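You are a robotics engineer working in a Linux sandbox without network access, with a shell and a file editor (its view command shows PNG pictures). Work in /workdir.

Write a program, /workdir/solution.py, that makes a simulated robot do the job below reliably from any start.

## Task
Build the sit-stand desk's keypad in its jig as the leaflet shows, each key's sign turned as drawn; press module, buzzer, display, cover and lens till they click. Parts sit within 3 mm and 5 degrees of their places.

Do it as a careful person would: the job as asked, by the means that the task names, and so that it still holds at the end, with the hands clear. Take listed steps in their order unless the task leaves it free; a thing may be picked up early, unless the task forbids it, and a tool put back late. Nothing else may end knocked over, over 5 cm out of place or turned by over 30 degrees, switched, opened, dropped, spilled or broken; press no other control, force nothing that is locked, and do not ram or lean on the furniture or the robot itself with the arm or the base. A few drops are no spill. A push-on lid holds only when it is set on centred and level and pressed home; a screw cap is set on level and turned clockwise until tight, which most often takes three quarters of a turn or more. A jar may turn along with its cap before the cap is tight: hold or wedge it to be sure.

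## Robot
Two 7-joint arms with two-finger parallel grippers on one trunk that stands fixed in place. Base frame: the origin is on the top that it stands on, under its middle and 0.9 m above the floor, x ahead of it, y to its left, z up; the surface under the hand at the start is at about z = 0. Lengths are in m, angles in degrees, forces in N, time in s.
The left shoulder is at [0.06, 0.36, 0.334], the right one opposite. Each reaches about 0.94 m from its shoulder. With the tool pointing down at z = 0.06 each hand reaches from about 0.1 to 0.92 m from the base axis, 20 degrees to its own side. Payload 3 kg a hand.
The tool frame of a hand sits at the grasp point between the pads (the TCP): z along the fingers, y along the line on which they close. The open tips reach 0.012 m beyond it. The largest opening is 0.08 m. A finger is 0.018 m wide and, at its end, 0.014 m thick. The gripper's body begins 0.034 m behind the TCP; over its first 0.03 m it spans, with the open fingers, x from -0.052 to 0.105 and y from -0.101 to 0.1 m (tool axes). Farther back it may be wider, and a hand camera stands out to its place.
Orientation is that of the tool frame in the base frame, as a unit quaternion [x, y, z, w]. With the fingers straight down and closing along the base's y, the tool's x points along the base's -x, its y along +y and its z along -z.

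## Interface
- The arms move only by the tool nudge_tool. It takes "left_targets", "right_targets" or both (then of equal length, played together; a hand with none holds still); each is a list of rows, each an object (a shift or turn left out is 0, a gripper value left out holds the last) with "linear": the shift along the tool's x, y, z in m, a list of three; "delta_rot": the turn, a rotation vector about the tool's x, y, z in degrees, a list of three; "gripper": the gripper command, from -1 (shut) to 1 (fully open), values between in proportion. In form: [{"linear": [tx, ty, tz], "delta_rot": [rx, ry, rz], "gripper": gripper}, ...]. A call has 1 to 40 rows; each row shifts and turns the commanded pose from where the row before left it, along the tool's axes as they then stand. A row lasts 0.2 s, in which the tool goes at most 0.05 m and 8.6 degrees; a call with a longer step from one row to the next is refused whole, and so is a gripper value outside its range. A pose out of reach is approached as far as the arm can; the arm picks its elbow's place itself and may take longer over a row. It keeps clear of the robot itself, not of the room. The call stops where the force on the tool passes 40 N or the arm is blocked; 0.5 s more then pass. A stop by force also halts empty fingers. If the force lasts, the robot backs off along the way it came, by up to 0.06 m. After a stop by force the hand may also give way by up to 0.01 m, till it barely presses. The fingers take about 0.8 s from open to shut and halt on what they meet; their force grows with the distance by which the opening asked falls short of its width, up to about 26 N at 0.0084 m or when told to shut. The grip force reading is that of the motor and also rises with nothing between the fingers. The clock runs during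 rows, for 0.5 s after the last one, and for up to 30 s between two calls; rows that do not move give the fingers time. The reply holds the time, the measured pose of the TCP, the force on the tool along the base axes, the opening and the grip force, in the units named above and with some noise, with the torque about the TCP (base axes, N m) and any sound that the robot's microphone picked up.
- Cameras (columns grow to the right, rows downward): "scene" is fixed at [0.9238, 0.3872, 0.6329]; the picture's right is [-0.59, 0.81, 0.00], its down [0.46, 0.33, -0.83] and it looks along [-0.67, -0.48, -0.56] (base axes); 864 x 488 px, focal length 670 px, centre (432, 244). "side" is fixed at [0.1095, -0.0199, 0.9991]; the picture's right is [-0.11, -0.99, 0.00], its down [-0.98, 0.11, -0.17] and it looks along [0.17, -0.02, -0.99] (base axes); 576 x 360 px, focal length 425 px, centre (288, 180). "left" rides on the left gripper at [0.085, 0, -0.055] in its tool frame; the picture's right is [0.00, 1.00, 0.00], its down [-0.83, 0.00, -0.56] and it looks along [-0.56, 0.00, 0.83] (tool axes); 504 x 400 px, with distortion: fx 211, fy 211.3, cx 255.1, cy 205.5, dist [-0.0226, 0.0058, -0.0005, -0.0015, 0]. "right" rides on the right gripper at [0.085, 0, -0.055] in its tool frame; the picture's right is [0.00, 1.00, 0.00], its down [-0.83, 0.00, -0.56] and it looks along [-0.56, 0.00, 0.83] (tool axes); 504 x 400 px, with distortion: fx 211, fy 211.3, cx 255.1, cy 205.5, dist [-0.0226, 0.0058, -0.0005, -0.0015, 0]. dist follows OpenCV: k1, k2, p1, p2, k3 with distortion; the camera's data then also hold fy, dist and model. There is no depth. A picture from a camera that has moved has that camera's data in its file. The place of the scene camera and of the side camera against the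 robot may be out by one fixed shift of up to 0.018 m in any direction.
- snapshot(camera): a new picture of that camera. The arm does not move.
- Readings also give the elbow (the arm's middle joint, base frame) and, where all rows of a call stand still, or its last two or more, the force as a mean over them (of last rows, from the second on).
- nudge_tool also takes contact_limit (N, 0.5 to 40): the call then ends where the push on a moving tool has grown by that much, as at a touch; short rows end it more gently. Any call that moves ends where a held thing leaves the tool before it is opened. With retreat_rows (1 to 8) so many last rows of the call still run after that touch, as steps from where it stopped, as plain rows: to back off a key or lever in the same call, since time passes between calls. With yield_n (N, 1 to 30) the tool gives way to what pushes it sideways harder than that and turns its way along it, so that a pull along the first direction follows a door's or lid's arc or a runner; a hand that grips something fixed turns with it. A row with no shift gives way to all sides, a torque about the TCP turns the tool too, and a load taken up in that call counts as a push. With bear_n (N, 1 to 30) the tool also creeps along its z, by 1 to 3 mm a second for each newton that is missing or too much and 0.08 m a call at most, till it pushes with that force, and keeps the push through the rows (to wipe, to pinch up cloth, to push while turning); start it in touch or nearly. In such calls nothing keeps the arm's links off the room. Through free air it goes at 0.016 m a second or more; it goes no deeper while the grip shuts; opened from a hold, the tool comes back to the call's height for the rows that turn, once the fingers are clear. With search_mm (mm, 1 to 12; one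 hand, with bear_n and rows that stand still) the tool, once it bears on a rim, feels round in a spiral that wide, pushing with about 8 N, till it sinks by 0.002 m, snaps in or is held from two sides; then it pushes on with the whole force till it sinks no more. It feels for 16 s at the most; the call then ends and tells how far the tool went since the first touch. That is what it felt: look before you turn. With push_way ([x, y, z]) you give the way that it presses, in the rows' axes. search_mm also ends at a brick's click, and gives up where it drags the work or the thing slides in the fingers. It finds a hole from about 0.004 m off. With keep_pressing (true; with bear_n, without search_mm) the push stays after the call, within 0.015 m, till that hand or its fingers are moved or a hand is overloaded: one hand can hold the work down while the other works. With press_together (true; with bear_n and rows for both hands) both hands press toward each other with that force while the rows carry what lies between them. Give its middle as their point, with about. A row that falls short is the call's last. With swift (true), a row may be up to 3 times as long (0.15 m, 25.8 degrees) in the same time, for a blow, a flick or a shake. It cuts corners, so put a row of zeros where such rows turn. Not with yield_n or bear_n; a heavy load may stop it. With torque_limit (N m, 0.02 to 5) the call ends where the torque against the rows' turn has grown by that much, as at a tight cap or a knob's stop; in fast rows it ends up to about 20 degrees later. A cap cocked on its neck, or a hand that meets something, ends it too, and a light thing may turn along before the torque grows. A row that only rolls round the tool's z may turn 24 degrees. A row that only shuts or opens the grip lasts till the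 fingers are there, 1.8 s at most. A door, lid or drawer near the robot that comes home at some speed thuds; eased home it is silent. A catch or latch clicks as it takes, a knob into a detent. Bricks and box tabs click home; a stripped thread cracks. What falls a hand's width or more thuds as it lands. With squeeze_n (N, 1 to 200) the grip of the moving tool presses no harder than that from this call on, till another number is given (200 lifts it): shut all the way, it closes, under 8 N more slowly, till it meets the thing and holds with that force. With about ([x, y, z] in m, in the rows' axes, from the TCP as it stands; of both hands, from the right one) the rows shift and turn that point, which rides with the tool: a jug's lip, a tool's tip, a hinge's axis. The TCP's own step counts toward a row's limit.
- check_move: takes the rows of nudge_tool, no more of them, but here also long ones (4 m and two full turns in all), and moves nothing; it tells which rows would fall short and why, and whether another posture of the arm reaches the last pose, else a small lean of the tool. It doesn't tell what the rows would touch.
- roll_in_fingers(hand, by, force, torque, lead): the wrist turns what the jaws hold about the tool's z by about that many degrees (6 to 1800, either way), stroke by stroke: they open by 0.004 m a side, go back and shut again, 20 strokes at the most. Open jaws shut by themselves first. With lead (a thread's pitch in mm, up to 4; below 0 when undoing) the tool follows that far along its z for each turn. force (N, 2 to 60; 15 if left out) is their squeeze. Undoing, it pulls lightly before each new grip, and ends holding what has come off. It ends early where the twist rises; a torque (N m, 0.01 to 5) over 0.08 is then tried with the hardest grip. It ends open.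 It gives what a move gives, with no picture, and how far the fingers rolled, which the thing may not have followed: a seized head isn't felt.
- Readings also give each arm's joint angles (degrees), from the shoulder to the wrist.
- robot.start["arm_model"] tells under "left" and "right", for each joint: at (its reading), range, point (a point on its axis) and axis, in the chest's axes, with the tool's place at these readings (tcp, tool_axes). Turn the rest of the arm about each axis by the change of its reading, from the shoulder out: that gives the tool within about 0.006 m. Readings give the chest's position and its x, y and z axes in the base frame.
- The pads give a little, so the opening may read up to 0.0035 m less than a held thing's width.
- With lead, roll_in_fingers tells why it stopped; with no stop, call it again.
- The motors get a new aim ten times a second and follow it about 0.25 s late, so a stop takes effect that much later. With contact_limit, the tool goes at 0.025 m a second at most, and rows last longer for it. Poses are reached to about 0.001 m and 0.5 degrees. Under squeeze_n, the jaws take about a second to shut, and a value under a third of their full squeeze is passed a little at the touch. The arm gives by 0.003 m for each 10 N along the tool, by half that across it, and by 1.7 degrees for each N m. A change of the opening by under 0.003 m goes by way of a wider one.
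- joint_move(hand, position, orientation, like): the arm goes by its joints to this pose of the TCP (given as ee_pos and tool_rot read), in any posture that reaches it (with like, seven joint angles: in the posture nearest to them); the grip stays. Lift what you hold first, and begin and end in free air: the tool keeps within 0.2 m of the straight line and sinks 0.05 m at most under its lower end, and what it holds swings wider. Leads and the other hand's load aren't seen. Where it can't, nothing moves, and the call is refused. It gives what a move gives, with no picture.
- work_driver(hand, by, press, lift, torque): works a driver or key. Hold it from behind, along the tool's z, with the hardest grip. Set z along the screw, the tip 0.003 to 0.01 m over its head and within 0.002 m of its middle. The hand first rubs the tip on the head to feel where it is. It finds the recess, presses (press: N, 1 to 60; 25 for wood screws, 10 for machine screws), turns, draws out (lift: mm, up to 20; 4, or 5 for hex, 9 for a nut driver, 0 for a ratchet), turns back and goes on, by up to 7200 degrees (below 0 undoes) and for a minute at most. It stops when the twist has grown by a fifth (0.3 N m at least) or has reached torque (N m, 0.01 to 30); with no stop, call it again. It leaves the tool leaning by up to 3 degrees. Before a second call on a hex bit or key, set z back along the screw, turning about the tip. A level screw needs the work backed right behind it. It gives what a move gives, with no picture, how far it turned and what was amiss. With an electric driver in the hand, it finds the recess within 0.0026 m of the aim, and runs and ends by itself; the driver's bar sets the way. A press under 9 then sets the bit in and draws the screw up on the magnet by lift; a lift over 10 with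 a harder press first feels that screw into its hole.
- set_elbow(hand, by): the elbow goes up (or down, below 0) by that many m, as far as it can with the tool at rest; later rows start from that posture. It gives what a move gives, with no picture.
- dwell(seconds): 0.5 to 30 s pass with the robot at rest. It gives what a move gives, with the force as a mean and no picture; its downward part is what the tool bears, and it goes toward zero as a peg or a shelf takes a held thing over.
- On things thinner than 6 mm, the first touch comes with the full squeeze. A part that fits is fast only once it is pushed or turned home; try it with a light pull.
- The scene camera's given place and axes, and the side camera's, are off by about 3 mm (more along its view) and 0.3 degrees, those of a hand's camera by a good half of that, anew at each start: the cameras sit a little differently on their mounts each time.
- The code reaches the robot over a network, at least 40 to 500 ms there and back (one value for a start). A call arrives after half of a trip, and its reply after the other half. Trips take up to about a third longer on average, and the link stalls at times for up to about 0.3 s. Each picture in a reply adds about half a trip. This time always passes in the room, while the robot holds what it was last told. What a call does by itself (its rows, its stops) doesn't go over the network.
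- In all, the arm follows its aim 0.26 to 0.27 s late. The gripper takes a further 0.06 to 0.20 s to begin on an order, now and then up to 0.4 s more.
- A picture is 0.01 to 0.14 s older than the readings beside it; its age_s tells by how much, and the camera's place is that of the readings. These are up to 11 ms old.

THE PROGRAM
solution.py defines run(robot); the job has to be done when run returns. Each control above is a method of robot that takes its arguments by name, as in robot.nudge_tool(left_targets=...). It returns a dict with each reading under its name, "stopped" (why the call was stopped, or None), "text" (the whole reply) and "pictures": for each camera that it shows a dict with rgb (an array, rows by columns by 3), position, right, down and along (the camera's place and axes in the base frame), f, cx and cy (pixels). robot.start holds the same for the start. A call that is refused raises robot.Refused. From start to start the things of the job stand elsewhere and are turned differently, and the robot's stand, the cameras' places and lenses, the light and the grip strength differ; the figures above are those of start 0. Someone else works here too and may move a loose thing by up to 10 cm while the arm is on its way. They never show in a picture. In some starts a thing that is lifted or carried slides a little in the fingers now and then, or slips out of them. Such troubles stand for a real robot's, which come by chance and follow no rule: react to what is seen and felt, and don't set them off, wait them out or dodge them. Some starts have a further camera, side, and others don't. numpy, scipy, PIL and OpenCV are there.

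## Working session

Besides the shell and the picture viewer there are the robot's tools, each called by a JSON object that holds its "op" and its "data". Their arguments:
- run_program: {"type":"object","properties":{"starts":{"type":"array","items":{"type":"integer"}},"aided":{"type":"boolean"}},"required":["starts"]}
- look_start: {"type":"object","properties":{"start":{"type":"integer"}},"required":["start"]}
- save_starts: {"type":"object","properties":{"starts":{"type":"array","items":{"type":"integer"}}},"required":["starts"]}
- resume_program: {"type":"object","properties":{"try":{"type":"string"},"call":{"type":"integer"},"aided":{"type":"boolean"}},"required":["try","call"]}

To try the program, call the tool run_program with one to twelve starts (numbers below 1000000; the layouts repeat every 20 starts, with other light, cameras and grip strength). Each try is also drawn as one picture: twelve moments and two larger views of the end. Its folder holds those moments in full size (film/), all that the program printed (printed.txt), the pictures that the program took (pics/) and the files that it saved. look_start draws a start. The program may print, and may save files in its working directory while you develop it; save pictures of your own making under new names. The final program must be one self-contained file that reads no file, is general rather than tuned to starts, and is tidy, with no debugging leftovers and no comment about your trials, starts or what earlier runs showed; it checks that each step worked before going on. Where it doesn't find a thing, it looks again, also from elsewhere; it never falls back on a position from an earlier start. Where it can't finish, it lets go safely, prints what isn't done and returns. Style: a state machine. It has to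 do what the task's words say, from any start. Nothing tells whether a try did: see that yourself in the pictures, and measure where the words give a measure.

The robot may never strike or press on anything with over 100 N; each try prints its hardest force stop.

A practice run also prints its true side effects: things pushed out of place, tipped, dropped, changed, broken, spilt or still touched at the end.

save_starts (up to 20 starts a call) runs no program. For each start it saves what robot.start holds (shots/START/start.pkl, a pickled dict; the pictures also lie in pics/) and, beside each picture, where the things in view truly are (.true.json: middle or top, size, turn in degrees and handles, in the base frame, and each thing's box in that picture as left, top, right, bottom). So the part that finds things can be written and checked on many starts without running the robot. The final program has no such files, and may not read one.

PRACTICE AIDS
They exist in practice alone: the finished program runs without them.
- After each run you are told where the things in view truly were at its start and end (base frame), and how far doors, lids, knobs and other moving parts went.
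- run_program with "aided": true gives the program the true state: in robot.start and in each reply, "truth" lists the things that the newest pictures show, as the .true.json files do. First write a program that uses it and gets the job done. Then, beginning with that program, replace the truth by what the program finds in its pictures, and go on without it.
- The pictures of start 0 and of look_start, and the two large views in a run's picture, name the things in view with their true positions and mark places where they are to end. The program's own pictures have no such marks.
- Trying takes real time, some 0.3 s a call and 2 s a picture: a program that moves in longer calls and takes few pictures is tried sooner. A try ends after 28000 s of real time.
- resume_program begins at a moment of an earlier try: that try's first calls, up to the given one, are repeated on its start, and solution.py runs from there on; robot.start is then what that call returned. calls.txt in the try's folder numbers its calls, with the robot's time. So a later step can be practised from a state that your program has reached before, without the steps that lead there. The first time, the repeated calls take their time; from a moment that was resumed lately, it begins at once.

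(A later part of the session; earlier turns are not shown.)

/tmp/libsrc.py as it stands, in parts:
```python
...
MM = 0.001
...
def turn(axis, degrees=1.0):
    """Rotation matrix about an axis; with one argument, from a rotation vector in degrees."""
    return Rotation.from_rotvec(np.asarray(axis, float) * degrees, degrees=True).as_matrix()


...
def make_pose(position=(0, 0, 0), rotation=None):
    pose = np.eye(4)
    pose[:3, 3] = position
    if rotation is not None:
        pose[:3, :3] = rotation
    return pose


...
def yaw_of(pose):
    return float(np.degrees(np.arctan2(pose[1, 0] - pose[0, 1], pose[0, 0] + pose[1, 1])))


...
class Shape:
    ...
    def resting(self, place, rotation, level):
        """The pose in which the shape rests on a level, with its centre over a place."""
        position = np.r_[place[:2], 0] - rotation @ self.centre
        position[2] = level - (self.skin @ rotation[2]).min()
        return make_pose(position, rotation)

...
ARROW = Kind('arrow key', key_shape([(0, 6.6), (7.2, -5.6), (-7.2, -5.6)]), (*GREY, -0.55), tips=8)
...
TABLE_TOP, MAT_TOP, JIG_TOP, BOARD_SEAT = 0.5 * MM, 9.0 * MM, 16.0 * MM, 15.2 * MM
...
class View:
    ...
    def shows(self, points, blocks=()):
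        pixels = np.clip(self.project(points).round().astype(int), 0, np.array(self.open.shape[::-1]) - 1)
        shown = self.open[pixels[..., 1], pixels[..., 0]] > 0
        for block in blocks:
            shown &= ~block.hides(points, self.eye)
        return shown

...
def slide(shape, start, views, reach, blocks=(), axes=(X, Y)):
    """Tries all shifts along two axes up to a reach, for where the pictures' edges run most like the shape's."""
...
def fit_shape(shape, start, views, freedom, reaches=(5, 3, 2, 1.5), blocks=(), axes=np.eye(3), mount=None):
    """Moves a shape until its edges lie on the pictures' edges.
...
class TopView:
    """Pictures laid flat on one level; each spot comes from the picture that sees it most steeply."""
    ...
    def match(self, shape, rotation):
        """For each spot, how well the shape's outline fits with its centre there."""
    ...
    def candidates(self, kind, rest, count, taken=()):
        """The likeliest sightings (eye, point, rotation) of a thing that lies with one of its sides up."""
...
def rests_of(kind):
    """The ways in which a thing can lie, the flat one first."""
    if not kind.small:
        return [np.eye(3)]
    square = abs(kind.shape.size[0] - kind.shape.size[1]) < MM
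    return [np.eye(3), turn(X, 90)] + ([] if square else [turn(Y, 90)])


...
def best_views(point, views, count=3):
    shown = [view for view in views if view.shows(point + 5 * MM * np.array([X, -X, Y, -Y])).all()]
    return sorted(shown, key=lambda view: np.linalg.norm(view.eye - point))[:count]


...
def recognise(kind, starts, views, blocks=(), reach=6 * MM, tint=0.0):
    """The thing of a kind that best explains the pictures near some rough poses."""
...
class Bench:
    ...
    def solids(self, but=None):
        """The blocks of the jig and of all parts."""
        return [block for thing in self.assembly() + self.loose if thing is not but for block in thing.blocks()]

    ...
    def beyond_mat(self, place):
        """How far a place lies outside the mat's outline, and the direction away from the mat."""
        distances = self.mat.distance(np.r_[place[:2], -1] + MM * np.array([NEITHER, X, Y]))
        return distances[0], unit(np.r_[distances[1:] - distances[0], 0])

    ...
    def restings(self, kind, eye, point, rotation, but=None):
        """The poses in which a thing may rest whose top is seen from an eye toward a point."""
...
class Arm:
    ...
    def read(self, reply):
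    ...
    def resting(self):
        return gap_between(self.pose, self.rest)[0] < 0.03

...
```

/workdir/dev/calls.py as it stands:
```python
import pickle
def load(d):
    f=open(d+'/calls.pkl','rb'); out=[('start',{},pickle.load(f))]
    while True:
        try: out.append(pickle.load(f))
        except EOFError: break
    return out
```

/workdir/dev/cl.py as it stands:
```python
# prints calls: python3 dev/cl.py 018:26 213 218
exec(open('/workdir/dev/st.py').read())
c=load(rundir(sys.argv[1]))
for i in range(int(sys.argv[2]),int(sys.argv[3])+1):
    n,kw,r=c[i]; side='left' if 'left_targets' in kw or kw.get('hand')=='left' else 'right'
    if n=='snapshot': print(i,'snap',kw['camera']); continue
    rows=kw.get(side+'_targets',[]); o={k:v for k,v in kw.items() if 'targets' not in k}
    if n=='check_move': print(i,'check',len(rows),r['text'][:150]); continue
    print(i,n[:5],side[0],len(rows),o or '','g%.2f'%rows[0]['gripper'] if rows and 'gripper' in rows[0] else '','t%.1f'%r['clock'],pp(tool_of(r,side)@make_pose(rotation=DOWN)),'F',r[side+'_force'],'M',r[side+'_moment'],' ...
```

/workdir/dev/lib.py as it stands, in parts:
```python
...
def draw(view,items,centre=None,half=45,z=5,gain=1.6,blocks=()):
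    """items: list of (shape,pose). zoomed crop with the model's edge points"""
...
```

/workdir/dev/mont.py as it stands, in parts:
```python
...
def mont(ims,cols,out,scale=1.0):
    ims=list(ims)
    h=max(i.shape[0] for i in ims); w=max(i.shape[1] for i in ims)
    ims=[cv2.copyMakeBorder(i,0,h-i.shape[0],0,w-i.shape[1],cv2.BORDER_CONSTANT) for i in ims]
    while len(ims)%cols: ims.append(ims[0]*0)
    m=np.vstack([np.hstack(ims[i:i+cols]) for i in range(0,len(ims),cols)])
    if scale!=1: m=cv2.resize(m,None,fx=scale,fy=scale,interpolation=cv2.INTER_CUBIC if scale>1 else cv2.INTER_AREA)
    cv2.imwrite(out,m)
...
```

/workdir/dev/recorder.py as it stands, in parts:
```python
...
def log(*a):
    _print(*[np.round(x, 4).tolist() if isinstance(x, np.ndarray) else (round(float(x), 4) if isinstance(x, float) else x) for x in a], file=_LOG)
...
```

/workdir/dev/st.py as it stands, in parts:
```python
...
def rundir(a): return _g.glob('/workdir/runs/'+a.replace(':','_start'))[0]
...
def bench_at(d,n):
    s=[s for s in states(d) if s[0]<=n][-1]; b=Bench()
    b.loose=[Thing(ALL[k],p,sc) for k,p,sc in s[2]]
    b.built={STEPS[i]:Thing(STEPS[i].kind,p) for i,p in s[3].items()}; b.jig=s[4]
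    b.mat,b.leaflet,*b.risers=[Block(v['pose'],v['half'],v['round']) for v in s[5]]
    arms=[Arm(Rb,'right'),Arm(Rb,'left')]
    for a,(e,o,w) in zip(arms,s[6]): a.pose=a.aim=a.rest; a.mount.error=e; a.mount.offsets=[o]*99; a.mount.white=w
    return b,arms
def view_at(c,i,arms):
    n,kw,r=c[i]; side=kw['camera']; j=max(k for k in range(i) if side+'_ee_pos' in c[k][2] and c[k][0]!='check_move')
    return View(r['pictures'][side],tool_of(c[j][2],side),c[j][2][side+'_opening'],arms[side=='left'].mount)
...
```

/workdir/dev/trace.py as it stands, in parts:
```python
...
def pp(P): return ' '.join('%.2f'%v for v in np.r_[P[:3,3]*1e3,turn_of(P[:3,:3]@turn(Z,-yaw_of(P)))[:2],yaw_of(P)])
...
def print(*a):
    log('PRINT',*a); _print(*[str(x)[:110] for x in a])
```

```bash
cd /workdir && rm -rf src_024 && cp -r src src_024 && python3 dev/summ.py 024
```

```text
== 024_start22 real s 1385 cpu s 58 calls 946
  survey 113, board/r 67 c12 [L23 INSPE2 SEARC1], module/r 64 c30 [L64 INSPE2 LAY_D1], buzzer/r 33, display/r 36, dome/r 31, dome/l 50 w1, dome/r 76 w1 c12 [L246 INSPE2 LAY_D1], dome/l 119 w1 c11 [L298 INSPE3 LAY_D2 SEARC2], frame/r 48, arrow/l 54 w1, arrow/l 68 w1 [L435 INSPE2 LAY_D1], sit/l 40, stand/l 34, cover/r 54 w1, lens/r 34, survey 0 [L587  L589:The keypad is built.]
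== 024_start36 real s 1133 cpu s 91 calls 856
  survey 103, board/r 55, module/r 33, buzzer/r 59 [L68 INSPE2 LAY_D1], display/r 33, dome/r 30, dome/r 29, dome/r 30, dome/r 70 [L204 INSPE2 LAY_D1 SEARC1], frame/r 40, arrow/l 52 w1, arrow/r 262 [L302 SEARC7 INSPE2 L327:The arrow key is not to be found.; L329:arrow key, sit key, stand key, cover, lens]
== 024_start40 real s 1378 cpu s 47 calls 780
  survey 170, board/r 71, module/r 49, buzzer/r 49, display/r 47, dome/r 51 w1, dome/r 50 w1, dome/l 78 c8 [L171 INSPE2 SEARC1], dome/l 55 [L211 INSPE2], frame/r 84 c8 [L240  unw], arrow/r 55 w1, arrow/r 98 w1 [L311 INSPE2 LAY_D1], sit/r 63, stand/r 49, cover/r 82 [L405 INSPE2], lens/l 60, survey 0 [L472  L474:The keypad is built.]
== 024_start41 real s 1276 cpu s 57 calls 871
  survey 130, board/r 58, module/r 35, buzzer/r 35, display/r 36, dome/r 33, dome/r 32, dome/r 32, dome/r 32, frame/r 48 c8 [L209  L242:it found no way there; nothing moved; unw], arrow/l 80 w1 [L253 INSPE2 SEARC1 unw], arrow/l 157 [L286 SEARC2], sit/l 37 w1, stand/l 43 w1, cover/l 44, lens/l 54 [L398 PRESS1], survey 0 [L432  L434:The keypad is built.]
== 024_start43 real s 1297 cpu s 49 calls 797
  survey 133, board/r 60, module/r 36, buzzer/r 38, display/r 71 [L95 INSPE2 LAY_D1], dome/r 35, dome/l 46, dome/r 53 w1, dome/r 66 [L213 INSPE2 LAY_D1], frame/r 45 w1, arrow/r 70 w1 [L286 INSPE2 SEARC1], arrow/l 54 w1, sit/l 54 w1 [L345  unw], stand/r 54 w1, cover/r 56 w1, lens/r 52 [L436 PRESS1], survey 0 [L468  L470:The keypad is built.]
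== 024_start46 real s 1208 cpu s 43 calls 703
  survey 140, board/r 62, module/r 42, buzzer/l 50, display/r 50, dome/r 36, dome/r 35, dome/l 44, dome/l 38, frame/l 44, arrow/r 55 w1, arrow/l 67 w12 c6, sit/l 41 w1, stand/r 54 w1, cover/r 46, lens/r 44, survey 0 [L415  L417:The keypad is built.]
== 024_start47 real s 1453 cpu s 55 calls 892
  survey 133, board/r 60, module/r 36, buzzer/r 36, display/l 56 [L99 INSPE2], dome/l 34, dome/r 53 w1, dome/r 35, dome/r 190 [L204 INSPE6 RECOV2 LAY_D3 SEARC3 L215:the fingers met something on the way down; L228:the fingers met something on the way down], frame/r 44 w1, arrow/l 63 w1 c7, arrow/l 71 w1 [L376 INSPE2 LAY_D1], sit/l 47 w1, stand/l 40 w1, cover/l 45, lens/l 58 w1 [L502 PRESS1], survey 0 [L536  L538:The keypad is built.]
== 024_start48 real s 1347 cpu s 50 calls 818
  survey 147, board/r 63, module/r 42, buzzer/r 40, display/r 46, dome/r 39, dome/r 37, dome/l 45, dome/r 68 [L188 INSPE2 SEARC1], frame/r 50 w1, arrow/r 45 w1, arrow/l 53, sit/r 126 w1 [L300 SEARC1], stand/l 58 w1 c8, cover/l 54, lens/l 86 w1 [L399 PRESS1 unw], survey 0 [L435  L437:The keypad is built.]
== 024_start49 real s 1370 cpu s 48 calls 805
  survey 148, board/r 63, module/r 41, buzzer/l 143 [L67 INSPE3 LAY_D2 SEARC2], display/r 61 w1, dome/r 40, dome/r 38, dome/r 38, dome/l 82 [L231 INSPE2 LAY_D1], frame/l 43, arrow/l 48 w1, arrow/l 51 w1, sit/l 50 w1, stand/l 59 [L387  unw], cover/l 56 w1, lens/l 42, survey 0 [L477  L479:The keypad is built.]
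== 024_start52 real s 1434 cpu s 50 calls 772
  survey 153, board/r 64, module/l 137 [L42 INSPE3 SEARC1 LAY_D1 unw], buzzer/l 46, display/l 49 w1, dome/l 39, dome/r 50, dome/r 43, dome/l 60 [L216 INSPE2], frame/l 51 w1, arrow/l 44 w1, arrow/l 48 w1, sit/l 52 w1 [L327 RECOV1 L330:stopped in row 8 (left hand): the arm was blocke], stand/l 44, cover/r 61, lens/l 79 w1 [L414 PRESS1], survey 0 [L450  L452:The keypad is built.]
== 024_start55 real s 1395 cpu s 47 calls 770
  survey 171, board/r 75, module/r 49, buzzer/r 51, display/r 82 w2 [L98  L123:it found no way there; nothing moved; unw], dome/r 56 [L140  unw], dome/r 48, dome/r 66 c8 [L191 INSPE2 SEARC1], dome/l 54, frame/l 51, arrow/l 43, arrow/l 91 w1 [L310 INSPE2 LAY_D1], sit/l 51 w1, stand/l 52 w1, cover/l 60 [L402 CARRY2 L428:it has slid in the fingers], lens/l 54 w1, survey 0 [L470  L472:The keypad is built.]
== 024_start59 real s 1150 cpu s 46 calls 761
  survey 126, board/r 58, module/r 36, buzzer/l 46, display/l 37, dome/l 33, dome/l 34, dome/l 32, dome/r 47, frame/r 36, arrow/r 31, arrow/l 84 w1 c16 [L273 INSPE2 LAY_D1], sit/l 47 w2, stand/l 55 w2, cover/l 41, lens/l 53 [L422 PRESS1], survey 0 [L456  L458:The keypad is built.]
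```

```bash
cd /workdir && grep -n "lens" runs/024_start47/log.txt | head -3; tail -45 runs/024_start47/log.txt | cut -c1-160; ls runs/024_start47 runs/024_start47/film
```

```text
15:   found lens 340.37 -212.47 16.85 0.00 0.00 90.04 0.62
503:CHOOSE_GRASP #839 t=942.6 cpu=55 left lens
504:   plan left lens direct cost 0.8 open 41 grasp 340.37 -212.47 30.65 0.00 0.00 -89.96
   settle [-0.4, 0.5, -0.9] 0.3
   [830 nudge] heard: snap
   feel False   -0.15 0.34 0.49 -0.00 -0.00 -0.11 [3.1, 0.4, -2.0]
   bear None 14  0.15 0.29 0.39 -0.16 -0.00 -0.11 [-0.3, 0.9, 0.8]
CHECK #834 t=940.0 cpu=55 left cover
   guide key frame 28.43 -0.97 1.03 0.00 -0.00 -0.41
   placed cover 0.64 0.40 0.09 0.11 0.08 0.05 0.73 2
NEXT_STEP #839 t=942.6 cpu=55 left cover
CHOOSE_GRASP #839 t=942.6 cpu=55 left lens
   plan left lens direct cost 0.8 open 41 grasp 340.37 -212.47 30.65 0.00 0.00 -89.96
INSPECT #841 t=942.6 cpu=55 left lens
   measure lens 339.81 -211.98 16.82 -0.00 0.00 90.48 0.78 moved 0.8 2
CHOOSE_GRASP #849 t=950.1 cpu=55 left lens
   plan left lens direct cost -0.9 open 41 grasp 339.81 -211.98 30.62 -0.00 0.00 -89.52
PICK #850 t=950.1 cpu=55 left lens
   feel True  {'limit': 4, 'step': 0.004} 340.40 -212.30 37.70 0.08 0.41 -89.68 [0.1, -0.6, -1.0]
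   settle [-0.9, 0.1, -1.0] 0.5
   feel True  {'limit': 4} 339.00 -212.10 30.80 -0.32 -0.16 -89.19 [-0.9, -0.4, -0.1]
   closed 26.1
   feel True  {'limit': 8, 'step': 0.004} 338.90 -211.80 42.50 -0.32 -0.16 -89.19 [0.6, 0.2, -0.5]
CARRY #858 t=961.5 cpu=55 left lens
   inhand [-0.2, 0.0, -0.7] [0.0, -1.1, -0.0] 0.64 51
   inhand [0.8, 0.1, -1.6] [0.0, -0.5, 0.0] 0.62 50
   guide cover -1.09 -0.21 0.80 0.00 -0.00 -0.27
INSERT #861 t=964.8 cpu=55 left lens
   settle [0.1, 0.7, 0.1] 0.4
   feel False   -0.09 -0.35 1.81 -0.16 -0.32 -0.08 [0.6, 0.6, 1.5]
   bear None 3  -0.43 0.14 1.22 -0.16 -0.16 -0.08 [0.0, -0.9, -0.1]
   feel False   -0.43 0.04 1.12 -0.16 -0.16 -0.08 [-0.6, -0.8, 0.1]
   bear None 14  -0.53 0.04 2.12 -0.16 -0.16 -0.08 [-0.1, -1.7, 0.3]
CHECK #873 t=983.2 cpu=55 left lens
   guide cover -0.55 -0.09 0.79 0.00 -0.00 -0.30
   placed lens 0.72 -0.85 1.45 0.15 -1.52 0.73 0.60 2
PRESS #878 t=986.4 cpu=55 left lens
   [882 nudge] heard: snap
   feel False   259.50 118.60 47.10 0.08 0.24 -89.84 [-0.1, 0.1, 0.8]
   [883 nudge] heard: pop | stopped in row 3 (left hand): the force on the tool passed its limit at 42 N (the readings are from after the stop); the commanded p
   bear None 22  259.30 118.20 46.20 -0.08 -0.08 -89.84 [-3.9, -0.2, 6.3]
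CHECK #885 t=998.2 cpu=55 left lens
   guide cover -0.55 -0.09 0.79 0.00 -0.00 -0.30
   placed lens 0.98 2.87 0.16 -0.34 -0.86 -1.04 0.65 2
NEXT_STEP #890 t=1001.1 cpu=55 left lens
LEAVE #890 t=1001.1 cpu=55 left 
PRINT The keypad is built.
real s 1453 cpu s 55 calls 892
runs/024_start47:
calls.pkl
calls.txt
film
film.png
log.txt
pics
printed.txt
solution.py
states.pkl

runs/024_start47/film:
00_0s.png
01_39s.png
02_65s.png
03_116s.png
04_188s.png
05_261s.png
06_322s.png
07_445s.png
08_615s.png
09_803s.png
10_895s.png
11_1007s.png
```

```bash
cd /workdir && python3 dev/cl.py 024:47 866 886 | cut -c1-230; grep -n "passed its limit" runs/024_*/log.txt | cut -c1-200; grep -c "pop" runs/0[12]*/log.txt | grep -v ":0"
```

```text
866 nudge l 5 {'contact_limit': 3}  t970.5 259.90 119.10 43.60 -0.65 0.16 -90.16 F [0.6, 0.6, 1.5] M [0.0, -0.06, -0.01] o26.1 20.7 [11, 12, 25, 165, -54, 6, -1] stopped in row 4 (left hand): the force on the too 
867 nudge l 19 {'bear_n': 3}  t975.0 260.40 118.50 42.60 -0.41 0.08 -90.16 F [-0.8, -0.7, 5.2] M [0.07, -0.01, 0.0] o26.1 20.9 [12, 13, 24, 165, -55, 6, 0]  
868 nudge l 1   t975.9 260.40 119.40 43.00 -0.49 0.16 -90.16 F [0.0, -0.9, -0.1] M [-0.01, 0.03, -0.03] o26.1 20.9 [12, 13, 24, 165, -55, 6, 0]  
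869 nudge l 3 {'contact_limit': 3}  t977.1 260.30 119.40 42.90 -0.49 0.16 -90.16 F [-0.6, -0.8, 0.1] M [-0.01, 0.01, -0.01] o26.1 20.6 [12, 13, 24, 165, -54, 6, 0] stopped in row 3 (left hand): the force on the too 
870 nudge l 8 {'bear_n': 14}  t979.4 260.40 119.20 42.60 -0.49 0.00 -90.16 F [-1.5, 2.0, 13.1] M [0.04, 0.03, 0.0] o26.1 21.0 [12, 13, 24, 165, -55, 6, 0]  
871 nudge l 1   t980.3 260.30 119.50 43.90 -0.49 0.16 -90.16 F [-0.1, -1.7, 0.3] M [-0.02, -0.03, -0.03] o26.1 20.3 [11, 12, 24, 165, -54, 6, -1]  
872 nudge l 3  g-0.18 t981.8 260.10 119.40 43.90 -0.49 0.16 -90.08 F [0.9, -0.2, -0.1] M [-0.02, 0.0, 0.01] o32.9 0.0 [11, 12, 25, 165, -54, 6, -1]  
873 nudge l 2   t983.2 259.80 120.30 79.90 -0.57 0.24 -90.16 F [1.1, 0.2, -0.3] M [0.01, 0.0, -0.03] o32.9 0.0 [-15, -2, 69, 171, 14, 10, -50]  
874 snap left
875 check 7 every row is in reach
876 check 8 every row is in reach
877 nudge l 8   t986.4 259.90 87.10 81.40 24.99 -0.18 -90.08 F [-1.0, 0.0, -0.8] M [-0.02, -0.01, -0.03] o32.9 0.1 [4, 13, 52, 151, -33, 48, -5]  
878 snap left
879 nudge l 3  g-1.00 t988.5 259.90 87.10 81.40 25.00 -0.20 -90.17 F [-0.3, 0.7, -0.3] M [0.0, 0.0, -0.02] o0.0 17.2 [4, 13, 52, 151, -33, 48, -5]  
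880 check 8 every row is in reach
881 nudge l 8   t991.0 259.00 118.70 56.40 -0.00 0.16 -89.84 F [-0.5, 0.2, 0.7] M [-0.02, -0.02, -0.03] o0.0 17.6 [-3, 10, 41, 167, -47, 9, -6]  
882 nudge l 7 {'contact_limit': 3}  t993.0 259.50 118.60 47.10 0.08 0.24 -89.84 F [-0.1, 0.1, 0.8] M [0.01, 0.0, 0.01] o0.0 17.5 [2, 13, 34, 165, -55, 8, 0] stopped in row 7 (left hand): the force on the too snap
883 nudge l 8 {'bear_n': 22}  t994.3 259.30 118.20 46.20 -0.08 -0.08 -89.84 F [-3.9, -0.2, 6.3] M [0.01, -0.13, -0.03] o1.3 1.4 [3, 13, 32, 165, -57, 8, 2] stopped in row 3 (left hand): the force on the too pop
884 nudge l 2   t996.5 259.30 119.40 80.90 -0.08 -0.08 -89.84 F [0.4, -0.6, 0.4] M [-0.02, 0.01, -0.01] o0.0 0.1 [16, -1, 36, 171, 4, 10, -42]  
885 nudge l 3  g0.17 t998.2 259.30 119.40 80.90 -0.08 -0.24 -89.84 F [-0.1, 0.7, -0.5] M [-0.03, 0.0, 0.0] o47.0 0.0 [16, -1, 36, 171, 4, 10, -42]  
886 snap left
runs/024_start46/log.txt:198:   [395 nudge] stopped in row 2 (left hand): the force on the tool passed its limit at 40 N (the readings are from after the stop); the commanded pose is now the measured 
runs/024_start47/log.txt:531:   [883 nudge] heard: pop | stopped in row 3 (left hand): the force on the tool passed its limit at 42 N (the readings are from after the stop); the commanded pose is now 
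runs/018_start20/log.txt:1
runs/018_start21/log.txt:1
runs/018_start23/log.txt:2
runs/018_start26/log.txt:1
runs/018_start27/log.txt:1
runs/018_start28/log.txt:1
runs/020_start24/log.txt:1
runs/020_start29/log.txt:2
runs/020_start31/log.txt:1
runs/020_start32/log.txt:1
runs/020_start35/log.txt:1
runs/023_start24/log.txt:1
runs/023_start25/log.txt:1
runs/023_start30/log.txt:1
runs/023_start33/log.txt:1
runs/023_start34/log.txt:1
runs/023_start37/log.txt:1
runs/023_start38/log.txt:1
runs/024_start22/log.txt:1
runs/024_start40/log.txt:1
runs/024_start41/log.txt:1
runs/024_start43/log.txt:1
runs/024_start46/log.txt:1
runs/024_start47/log.txt:1
runs/024_start48/log.txt:1
runs/024_start49/log.txt:1
runs/024_start52/log.txt:1
runs/024_start55/log.txt:1
runs/024_start59/log.txt:1
```

```bash
cd /workdir && sed -n '1,20p;302,330p' runs/024_start36/log.txt | cut -c1-150; python3 - <<'E'
exec(open('/workdir/dev/st.py').read())
d=rundir('024:36'); c=load(d); b,arms=bench_at(d,len(c))
p=np.array([0.304,-0.325,0.013]); ims=[]
for i,(n,kw,r) in enumerate(c):
    if n=='snapshot':
        v=view_at(c,i,arms)
        if v.shows(p[None]).all() and np.linalg.norm(v.eye-p)<0.3:
            ims.append(lab(draw(v,[],centre=p,half=26,z=4,gain=2.2),'%d d%.2f'%(i,np.linalg.norm(v.eye-p))))
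print(len(ims)); mont(ims[:8]+ims[-16:],8,'/tmp/a.png')
E
```

```text
CLEAR_VIEW #0 t=0 cpu=0 right 
FIND_LEAFLET #2 t=9.7 cpu=0 left 
SURVEY #10 t=17.3 cpu=1 right 
   jig 200.61 -0.07 16.00 0.00 -0.04 -89.97 [1.3965, 1.4691, -3.0742, -0.0647, -0.0799, -0.0302, 0.0608]
   jig 200.24 0.17 16.00 0.00 -0.05 -90.18 [1.0597, -1.6667, -3.8577, -0.2715, 0.101, 0.036, 0.0156]
   found circuit board 380.31 134.77 17.31 -0.00 -0.00 -89.99 0.84
   found key frame 290.32 -47.62 9.02 0.00 0.00 113.89 0.79
   found cover 380.44 -134.35 9.63 0.82 -0.59 -90.26 0.73
   found sit key 332.36 -267.15 9.01 0.00 -0.00 74.59 0.80
   found stand key 247.17 -286.15 8.93 0.00 -0.00 11.49 0.79
   found key dome 312.58 202.62 9.39 -0.00 0.00 0.00 0.78
   found key dome 307.33 114.90 9.34 0.00 0.00 0.00 0.78
   found key dome 434.21 29.16 8.42 -5.03 89.86 93.21 0.78
   found key dome 203.37 267.68 9.32 -0.00 0.00 -0.00 0.76
   found lens 290.25 -261.39 16.91 0.00 -0.00 89.35 0.75
   found display 311.51 303.64 9.10 0.00 -0.00 172.39 0.74
   found radio module 183.55 171.70 8.93 -0.00 -0.00 81.91 0.78
   found arrow key 291.37 -206.22 9.15 -0.00 0.00 -171.50 0.72
   found buzzer 164.23 278.69 9.09 0.00 -0.00 0.00 0.81
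NEXT_STEP #102 t=103.1 cpu=31 right 
NEXT_STEP #525 t=532.7 cpu=45 left arrow key
CHOOSE_GRASP #525 t=532.7 cpu=45 left arrow key
SEARCH #525 t=532.7 cpu=45 left arrow key
   found arrow key 174.65 28.34 29.50 -1.10 106.17 -2.97 0.51
CHOOSE_GRASP #601 t=582.1 cpu=52 right arrow key
   plan right arrow key shift cost 1.4 open 37 grasp 179.47 28.36 44.86 -0.66 31.98 -178.82
INSPECT #602 t=582.1 cpu=69 right arrow key
   measure arrow key 174.65 28.34 29.50 -1.10 106.17 -2.97 0.51 moved 0.0 2
CHOOSE_GRASP #610 t=613.4 cpu=70 right arrow key
SEARCH #610 t=613.4 cpu=70 right arrow key
CHOOSE_GRASP #619 t=622.5 cpu=72 right arrow key
SEARCH #619 t=622.5 cpu=72 right arrow key
CHOOSE_GRASP #693 t=671.8 cpu=79 left arrow key
SEARCH #693 t=671.8 cpu=79 left arrow key
   found arrow key 306.18 -325.80 0.64 0.00 -0.00 28.94 0.49
CHOOSE_GRASP #767 t=725.7 cpu=83 right arrow key
   plan left arrow key direct cost 2.9 open 36 grasp 306.18 -325.80 21.44 0.00 -0.00 -151.06
INSPECT #771 t=734.0 cpu=83 left arrow key
   measure arrow key 306.18 -325.80 0.64 0.00 -0.00 28.94 0.49 moved 0.0 2
CHOOSE_GRASP #779 t=745.8 cpu=84 left arrow key
SEARCH #779 t=745.8 cpu=84 left arrow key
CHOOSE_GRASP #780 t=748.2 cpu=84 left arrow key
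SEARCH #780 t=748.2 cpu=84 left arrow key
CHOOSE_GRASP #854 t=795.2 cpu=91 right arrow key
SEARCH #854 t=795.2 cpu=91 right arrow key
PRINT The arrow key is not to be found.
LEAVE #854 t=795.2 cpu=91 right arrow key
PRINT Not done: arrow key, sit key, stand key, cover, lens
real s 1133 cpu s 91 calls 856
28
```

View /tmp/a.png

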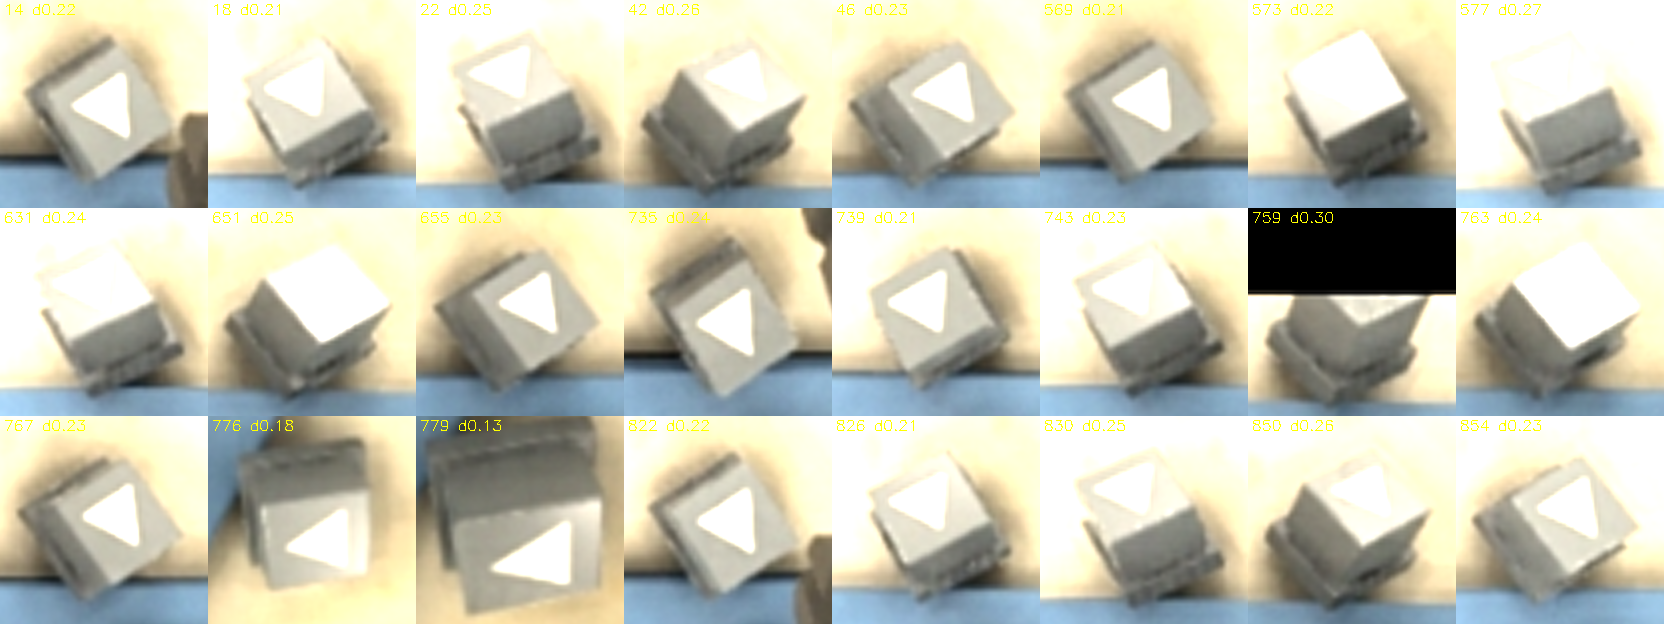

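```bash
cd /workdir && for f in runs/024_start{22,40,41,43}/log.txt runs/020_start29/log.txt; do grep -n -B4 -A3 "pop" $f | cut -c1-130; echo; done | head -70; python3 dev/cl.py 024:46 392 397 | cut -c1-220; sed -n 188,200p runs/024_start46/log.txt | cut -c1-120
```

```text
577-INSERT #930 t=908.5 cpu=59 right lens
578-   settle [0.0, 1.3, 0.1] 0.2
579-   [935 nudge] heard: snap
580-   feel False   -0.47 -0.02 1.82 -0.24 0.08 -0.02 [-0.6, -3.1, -2.4]
581:   [936 nudge] heard: pop
582-   bear None 14  -2.29 0.16 1.12 0.16 0.16 -0.02 [0.3, 0.0, 2.3]
583-   [938 nudge] heard: snap
584-CHECK #939 t=918.7 cpu=59 right lens

463-INSERT #764 t=1092.5 cpu=47 left lens
464-   settle [0.2, 0.1, -0.2] 0.3
465-   feel False   -0.66 -0.25 1.56 0.08 0.08 0.19 [-1.0, -2.9, -0.3]
466-   [770 nudge] heard: snap
467:   [771 nudge] heard: pop
468-   bear None 14  -0.78 -0.25 1.66 0.09 -0.24 0.02 [0.7, -4.0, 1.2]
469-CHECK #773 t=1106.7 cpu=48 left lens
470-   guide cover -0.62 0.25 0.82 -0.00 0.00 -0.83

423-   placed lens 1.11 -0.55 0.98 0.72 -1.26 0.25 0.49 2
424-PRESS #856 t=870.2 cpu=58 left lens
425-   [860 nudge] heard: snap
426-   feel False   262.10 118.80 46.70 0.24 0.24 -90.89 [0.8, -0.6, 0.2]
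427:   [861 nudge] heard: pop
428-   bear None 22  262.50 118.80 47.20 0.00 0.16 -90.89 [-0.1, 0.2, 0.0]
429-CHECK #864 t=882.9 cpu=58 left lens
430-   guide cover -0.83 0.54 0.73 0.00 -0.01 -0.64

459-   placed lens 0.32 0.02 3.29 -0.14 -0.20 0.39 0.71 2
460-PRESS #782 t=909.5 cpu=49 right lens
461-   [786 nudge] heard: snap
462-   feel False   260.90 118.30 46.60 -0.24 0.08 90.65 [-0.3, -0.9, 1.4]
463:   [787 nudge] heard: pop
464-   bear None 22  261.20 119.20 46.00 0.08 -0.08 90.65 [-0.2, 0.3, 7.3]
465-CHECK #790 t=921.5 cpu=49 right lens
466-   guide cover -1.38 0.98 0.89 -0.00 0.01 0.52

535-   settle [0.1, 0.1, -0.8] 0.2
536-   feel False   -0.20 0.35 3.76 0.00 -0.16 0.05 [-1.7, -2.2, -0.3]
537-   [956 nudge] heard: snap
538-   bear None 3  0.52 0.11 1.96 0.24 -0.24 0.13 [-2.0, -4.8, 0.2]
539:   [958 nudge] heard: pop
540-   feel False   0.20 0.35 1.66 0.00 -0.16 0.13 [-2.2, -4.2, -0.2]
541-   [959 nudge] heard: snap
542:   [960 nudge] heard: pop
543-   bear None 14  -0.12 0.23 2.15 -0.08 -0.08 -0.19 [-3.0, -4.1, 2.4]
544-CHECK #962 t=1274.8 cpu=67 left lens
545-   guide cover -0.51 0.58 0.86 -0.00 -0.00 -0.15

392 nudge l 1   t475.5 342.50 330.30 24.50 0.32 -0.00 -90.08 F [-0.4, 0.2, 0.4] M [0.01, 0.01, 0.0] o30.0 0.1 [11, 14, -14, 171, -34, -6, -59]  
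393 nudge l 4 {'contact_limit': 4}  t477.1 342.40 330.60 15.90 0.32 -0.00 -90.08 F [-0.5, 0.5, -0.6] M [-0.01, 0.0, 0.01] o30.0 0.0 [13, 17, -15, 170, -33, -8, -59]  
394 nudge l 1 {'squeeze_n': 6} g-1.00 t479.2 342.30 330.60 15.90 0.32 -0.00 -90.08 F [0.2, -0.6, 0.4] M [-0.01, 0.03, -0.01] o15.7 5.4 [13, 17, -16, 170, -33, -8, -59]  
395 nudge l 2 {'squeeze_n': 200} g-1.00 t480.3 342.30 330.50 16.70 0.41 0.24 -90.16 F [0.2, 0.4, 0.7] M [-0.01, -0.01, -0.01] o14.4 36.0 [13, 17, -15, 170, -33, -7, -59] stopped in row 2 (left hand): the force on the too
396 nudge l 3 {'contact_limit': 8}  t481.6 342.70 330.50 27.90 0.41 0.24 -90.16 F [0.0, 0.2, 0.5] M [0.01, -0.02, -0.01] o14.4 35.9 [9, 13, -12, 171, -34, -4, -59]  
397 check 18 every row is in reach
CHOOSE_GRASP #377 t=459.7 cpu=37 left key dome
   plan left key dome direct cost 1.7 open 30 grasp 342.31 330.33 16.01 -0.00 0.00 -90.00
INSPECT #379 t=459.7 cpu=37 left key dome
   measure key dome 342.56 330.11 0.96 -0.00 0.00 0.00 0.78 moved 0.3 2
CHOOSE_GRASP #387 t=469.7 cpu=37 left key dome
   plan left key dome direct cost -0.1 open 30 grasp 342.56 330.11 15.96 -0.00 0.00 -90.00
PICK #388 t=469.7 cpu=37 left key dome
   feel True  {'limit': 4, 'step': 0.004} 341.30 330.60 23.60 -0.32 -0.33 -89.60 [0.5, -0.6, -1.3]
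   settle [-0.1, 0.2, 0.5] 0.3
   feel True  {'limit': 4} 342.40 330.60 15.90 0.32 -0.00 -90.08 [-0.5, 0.5, -0.6]
   [395 nudge] stopped in row 2 (left hand): the force on the tool passed its limit at 40 N (the readings are from after
   closed 14.4
   feel True  {'limit': 8, 'step': 0.004} 342.70 330.50 27.90 0.41 0.24 -90.16 [0.0, 0.2, 0.5]
```

```bash
cd /workdir && cat > /tmp/t2.py <<'E'
exec(open('/workdir/dev/st.py').read())
d=rundir('024:36'); c=load(d); b,arms=bench_at(d,601)
b.loose=[t for t in b.loose if t.kind is not ARROW]
p=np.array([0.304,-0.325,0.013]); ims=[]
print(b.beyond_mat(p))
V=[view_at(c,i,arms) for i in range(526,602) if c[i][0]=='snapshot']
top=TopView(V,17*MM); taken=[b.leaflet]+b.solids()
for rest in rests_of(ARROW):
    for eye,point,rot in top.candidates(ARROW,rest,4,taken):
        print(np.round(point*1e3),round(yaw_of(make_pose(rotation=rot))), round(rot[2,2]))
        if np.linalg.norm(point[:2]-p[:2])<0.015:
            bv=best_views(point,V)
            for s in b.restings(ARROW,eye,point,rot):
                t=recognise(ARROW,[s],bv); f=fit_shape(ARROW.shape,t.pose,bv,(.1,.1,.1,.1,.1,.1),(1.5,))
                print('    ',pp(s),'->',pp(t.pose),'%.2f %.2f tint %.2f n%d'%(t.score,f.score,t.tint,f.count))
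                if rot[2,2]>.5: ims+=[lab(draw(v,[(ARROW.shape,t.pose)],centre=p,half=24,z=4,gain=1.5),'%.2f'%t.score) for v in bv]
W=[view_at(c,i,arms) for i in (776,779)]
for tilt in (8,14,20):
  for yaw in (30,120,210,300):
    s=ARROW.shape.resting(p,turn(np.cross(Z,b.beyond_mat(p)[1])*tilt)@turn(Z,yaw),TABLE_TOP)
    f=fit_shape(ARROW.shape,slide(ARROW.shape,s,W,4*MM).pose,W,(2,2,3,6,6,6),(4,3,2,1.5))
    if f.score>.45: print(tilt,yaw,pp(f.pose),'%.2f'%f.score); ims+=[lab(draw(v,[(ARROW.shape,f.pose)],centre=p,half=32,z=3,gain=1.5),'%.2f'%f.score) for v in W]
mont(ims[:24],6,'/tmp/a.png')
E
python3 /tmp/t2.py
```

```text
(np.float64(0.016750000000000043), array([ 0., -1.,  0.]))
[ 303. -325.   17.] 30 1
     302.75 -325.36 0.50 0.00 0.00 30.00 -> 303.51 -325.57 0.55 -0.00 0.00 32.14 0.47 0.47 tint 0.98 n482
[  72. -270.   17.] 15 1
[ 68. 273.  17.] 75 1
[ 412. -297.   17.] 0 1
[399.  75.  17.] 165 0
[400. 197.  17.] 0 0
[362. 197.  17.] 0 0
[362.  77.  17.] 0 0
8 30 305.03 -322.83 6.64 13.34 -0.99 32.18 0.67
8 120 304.81 -322.80 6.26 13.77 -0.75 122.17 0.61
8 210 304.84 -322.87 6.23 13.55 -0.95 -147.69 0.58
8 300 304.83 -322.87 6.24 13.48 -0.96 -57.77 0.59
14 30 305.11 -322.76 6.77 13.47 -1.00 32.12 0.66
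14 120 305.01 -322.79 6.49 13.60 -0.96 122.36 0.60
14 210 304.95 -322.81 6.40 13.62 -0.91 -147.66 0.58
14 300 304.95 -322.79 6.41 13.62 -0.95 -57.83 0.58
20 30 305.19 -322.70 6.88 13.59 -1.02 32.07 0.67
20 120 305.07 -322.75 6.57 13.71 -0.94 122.36 0.60
20 210 305.04 -322.75 6.53 13.72 -0.92 -147.70 0.58
20 300 305.06 -322.74 6.57 13.66 -0.98 -57.81 0.59
```

View /tmp/a.png

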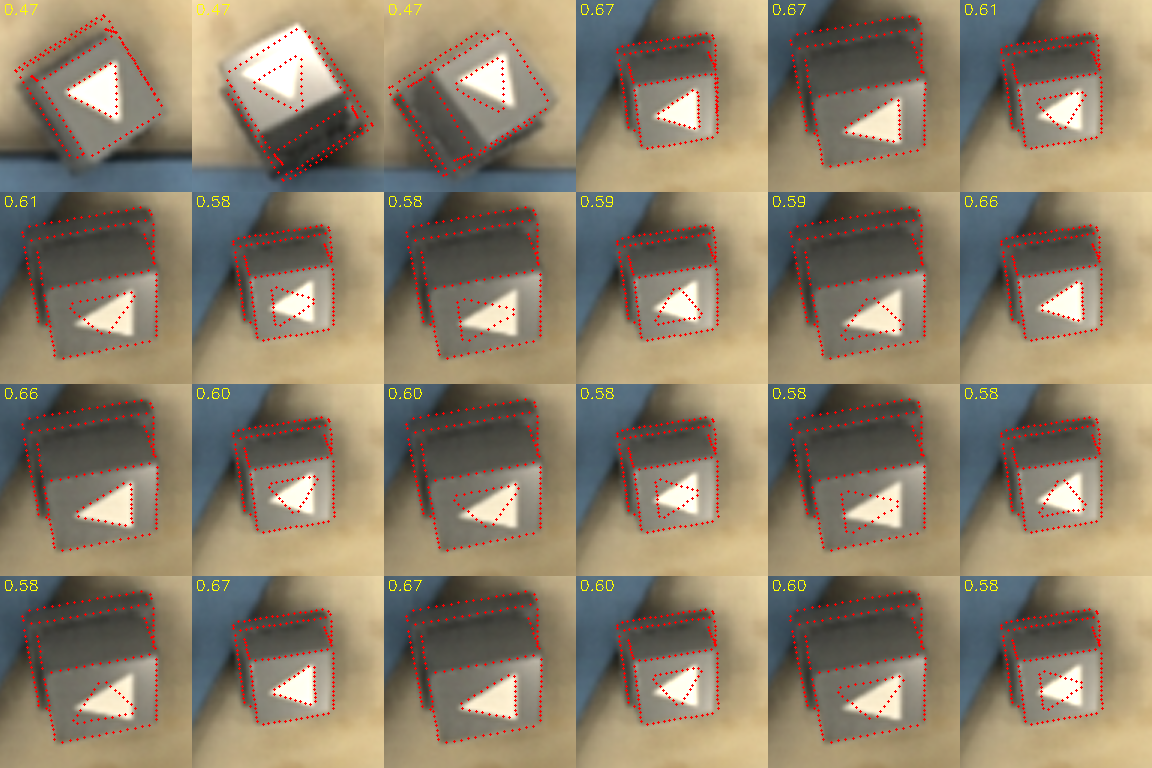

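```bash
cd /workdir && python3 - <<'E'
exec(open('/workdir/dev/st.py').read())
import re
for d in sorted(_g.glob('/workdir/runs/02[034]_*')):
    L=open(d+'/log.txt').read().split('\n'); cur=''; out={}
    S={}
    for l in L:
        m=re.match(r'([A-Z_]+) #(\d+) t=\S+ cpu=\d+ \w+ ?(.*)',l)
        if m: cur=(m[1],m[3])
        m=re.match(r'   \[(\d+) nudge\].*heard: ([^|]*)',l)
        if m: S[int(m[1])]=(cur,m[2].strip())
    if not any(k[0][1]=='lens' for k in S.values()): continue
    c=load(d); s=[]
    for i,((st,name),h) in S.items():
        kw=c[i][1]; side='left' if 'left_targets' in kw else 'right'; r=c[i][2]
        if name=='lens' or h!='snap': s.append('%s%s %s(%s z%.1f F%.0f)'%('' if name=='lens' else name+' ',st[0],h,','.join('%s%s'%(k[:4],v) for k,v in kw.items() if 'targ' not in k),r[side+'_ee_pos'][2]*1e3,r[side+'_force'][2]))
    print(d[-11:],sum(k[0][1]!='lens' for k in S.values()),' '.join(s))
c=load(rundir('024:41')); print(c[861][2]['text'][-500:]); print(c[861][2].keys())
E
```

```text
020_start24 4 I snap(cont3 z43.9 F-2) I pop( z45.1 F-0)
020_start29 5 buzzer L thud( z246.1 F-2) I snap(bear3 z43.6 F-1) I pop(cont3 z43.2 F-0) I snap(bear14 z42.3 F15) I pop( z43.7 F2)
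020_start31 4 I snap(cont3 z43.1 F1) I pop(bear14 z42.5 F15) I snap( z42.8 F2)
020_start32 4 I snap(bear3 z43.0 F4) I pop(bear14 z42.6 F13) I snap( z42.6 F3)
020_start35 4 I snap(bear14 z42.3 F16) I pop( z43.4 F1) I snap( z42.7 F1)
020_start39 4 I snap(cont3 z43.0 F1)
023_start24 4 P snap(cont3 z46.5 F2) P pop(bear22 z45.8 F21)
023_start25 4 P snap(cont3 z46.7 F1) P pop(bear22 z45.7 F21)
023_start30 4 P snap(cont3 z46.6 F1) P pop(bear22 z45.9 F22)
023_start31 4 I snap(bear3 z42.9 F2)
023_start33 4 P snap(cont3 z46.4 F0) P pop(bear22 z45.9 F22)
023_start34 4 P snap(cont3 z46.8 F-0) P pop(bear22 z45.8 F25)
023_start37 4 P snap(cont3 z46.6 F-0) P pop(bear22 z45.8 F21)
023_start38 4 P snap(cont3 z47.1 F0) P pop(bear22 z45.9 F21)
024_start22 4 I snap(cont3 z43.6 F-2) I pop(bear14 z42.8 F14) I snap( z42.8 F3)
024_start40 4 I snap(bear14 z42.6 F14) I pop( z43.1 F1)
024_start41 4 P snap(cont3 z46.7 F0) P pop(bear22 z45.7 F21)
024_start43 4 P snap(cont3 z46.6 F1) P pop(bear22 z45.7 F22)
024_start46 4 I snap(cont3 z44.6 F-2) I pop(bear14 z43.5 F11) I snap( z42.8 F0)
024_start47 4 P snap(cont3 z47.1 F1) P pop(bear22 z46.2 F6)
024_start48 4 P snap(cont3 z46.4 F2) P pop(bear22 z45.7 F21)
024_start49 4 I snap(bear14 z42.5 F12) I pop( z44.7 F0)
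024_start52 4 P snap(cont3 z46.5 F2) P pop(bear22 z46.0 F23)
024_start55 4 I snap(bear14 z42.4 F14) I pop( z42.9 F2)
024_start59 4 P snap(cont3 z46.7 F-0) P pop(bear22 z45.9 F22)
6184, 0.1991]
right_tool_rot: [0.002, 1.0, 0.002, 0.001]
right_force: [0.3, 0.8, 0.0]
right_mean force: [0.14, 0.14, -0.18]
right_moment: [-0.01, -0.01, -0.02]
right_opening: 0.08
right_finger_force: 0.1
right_joint angles: [-17.8, -24.1, -32.9, 162.4, -19.9, 40.0, -32.7]
right_elbow: [-0.0176, -0.3834, 0.6494]
left joints allow a turn about the tool's z of: [220.0, -210.0]
chest position: [0.0, 0.0, 0.3341]
chest axes: [[1.0, 0.0, 0.0002], [0.0, 1.0, 0.0001], [-0.0002, -0.0001, 1.0]]
heard: pop
dict_keys(['stopped', 'text', 'clock', 'left_ee_pos', 'left_tool_rot', 'left_force', 'left_mean force', 'left_moment', 'left_opening', 'left_finger_force', 'left_joint angles', 'left_elbow', 'right_ee_pos', 'right_tool_rot', 'right_force', 'right_mean force', 'right_moment', 'right_opening', 'right_finger_force', 'right_joint angles', 'right_elbow', "left joints allow a turn about the tool's z of", 'chest position', 'chest axes', 'heard', 'truth', 'pictures'])
```

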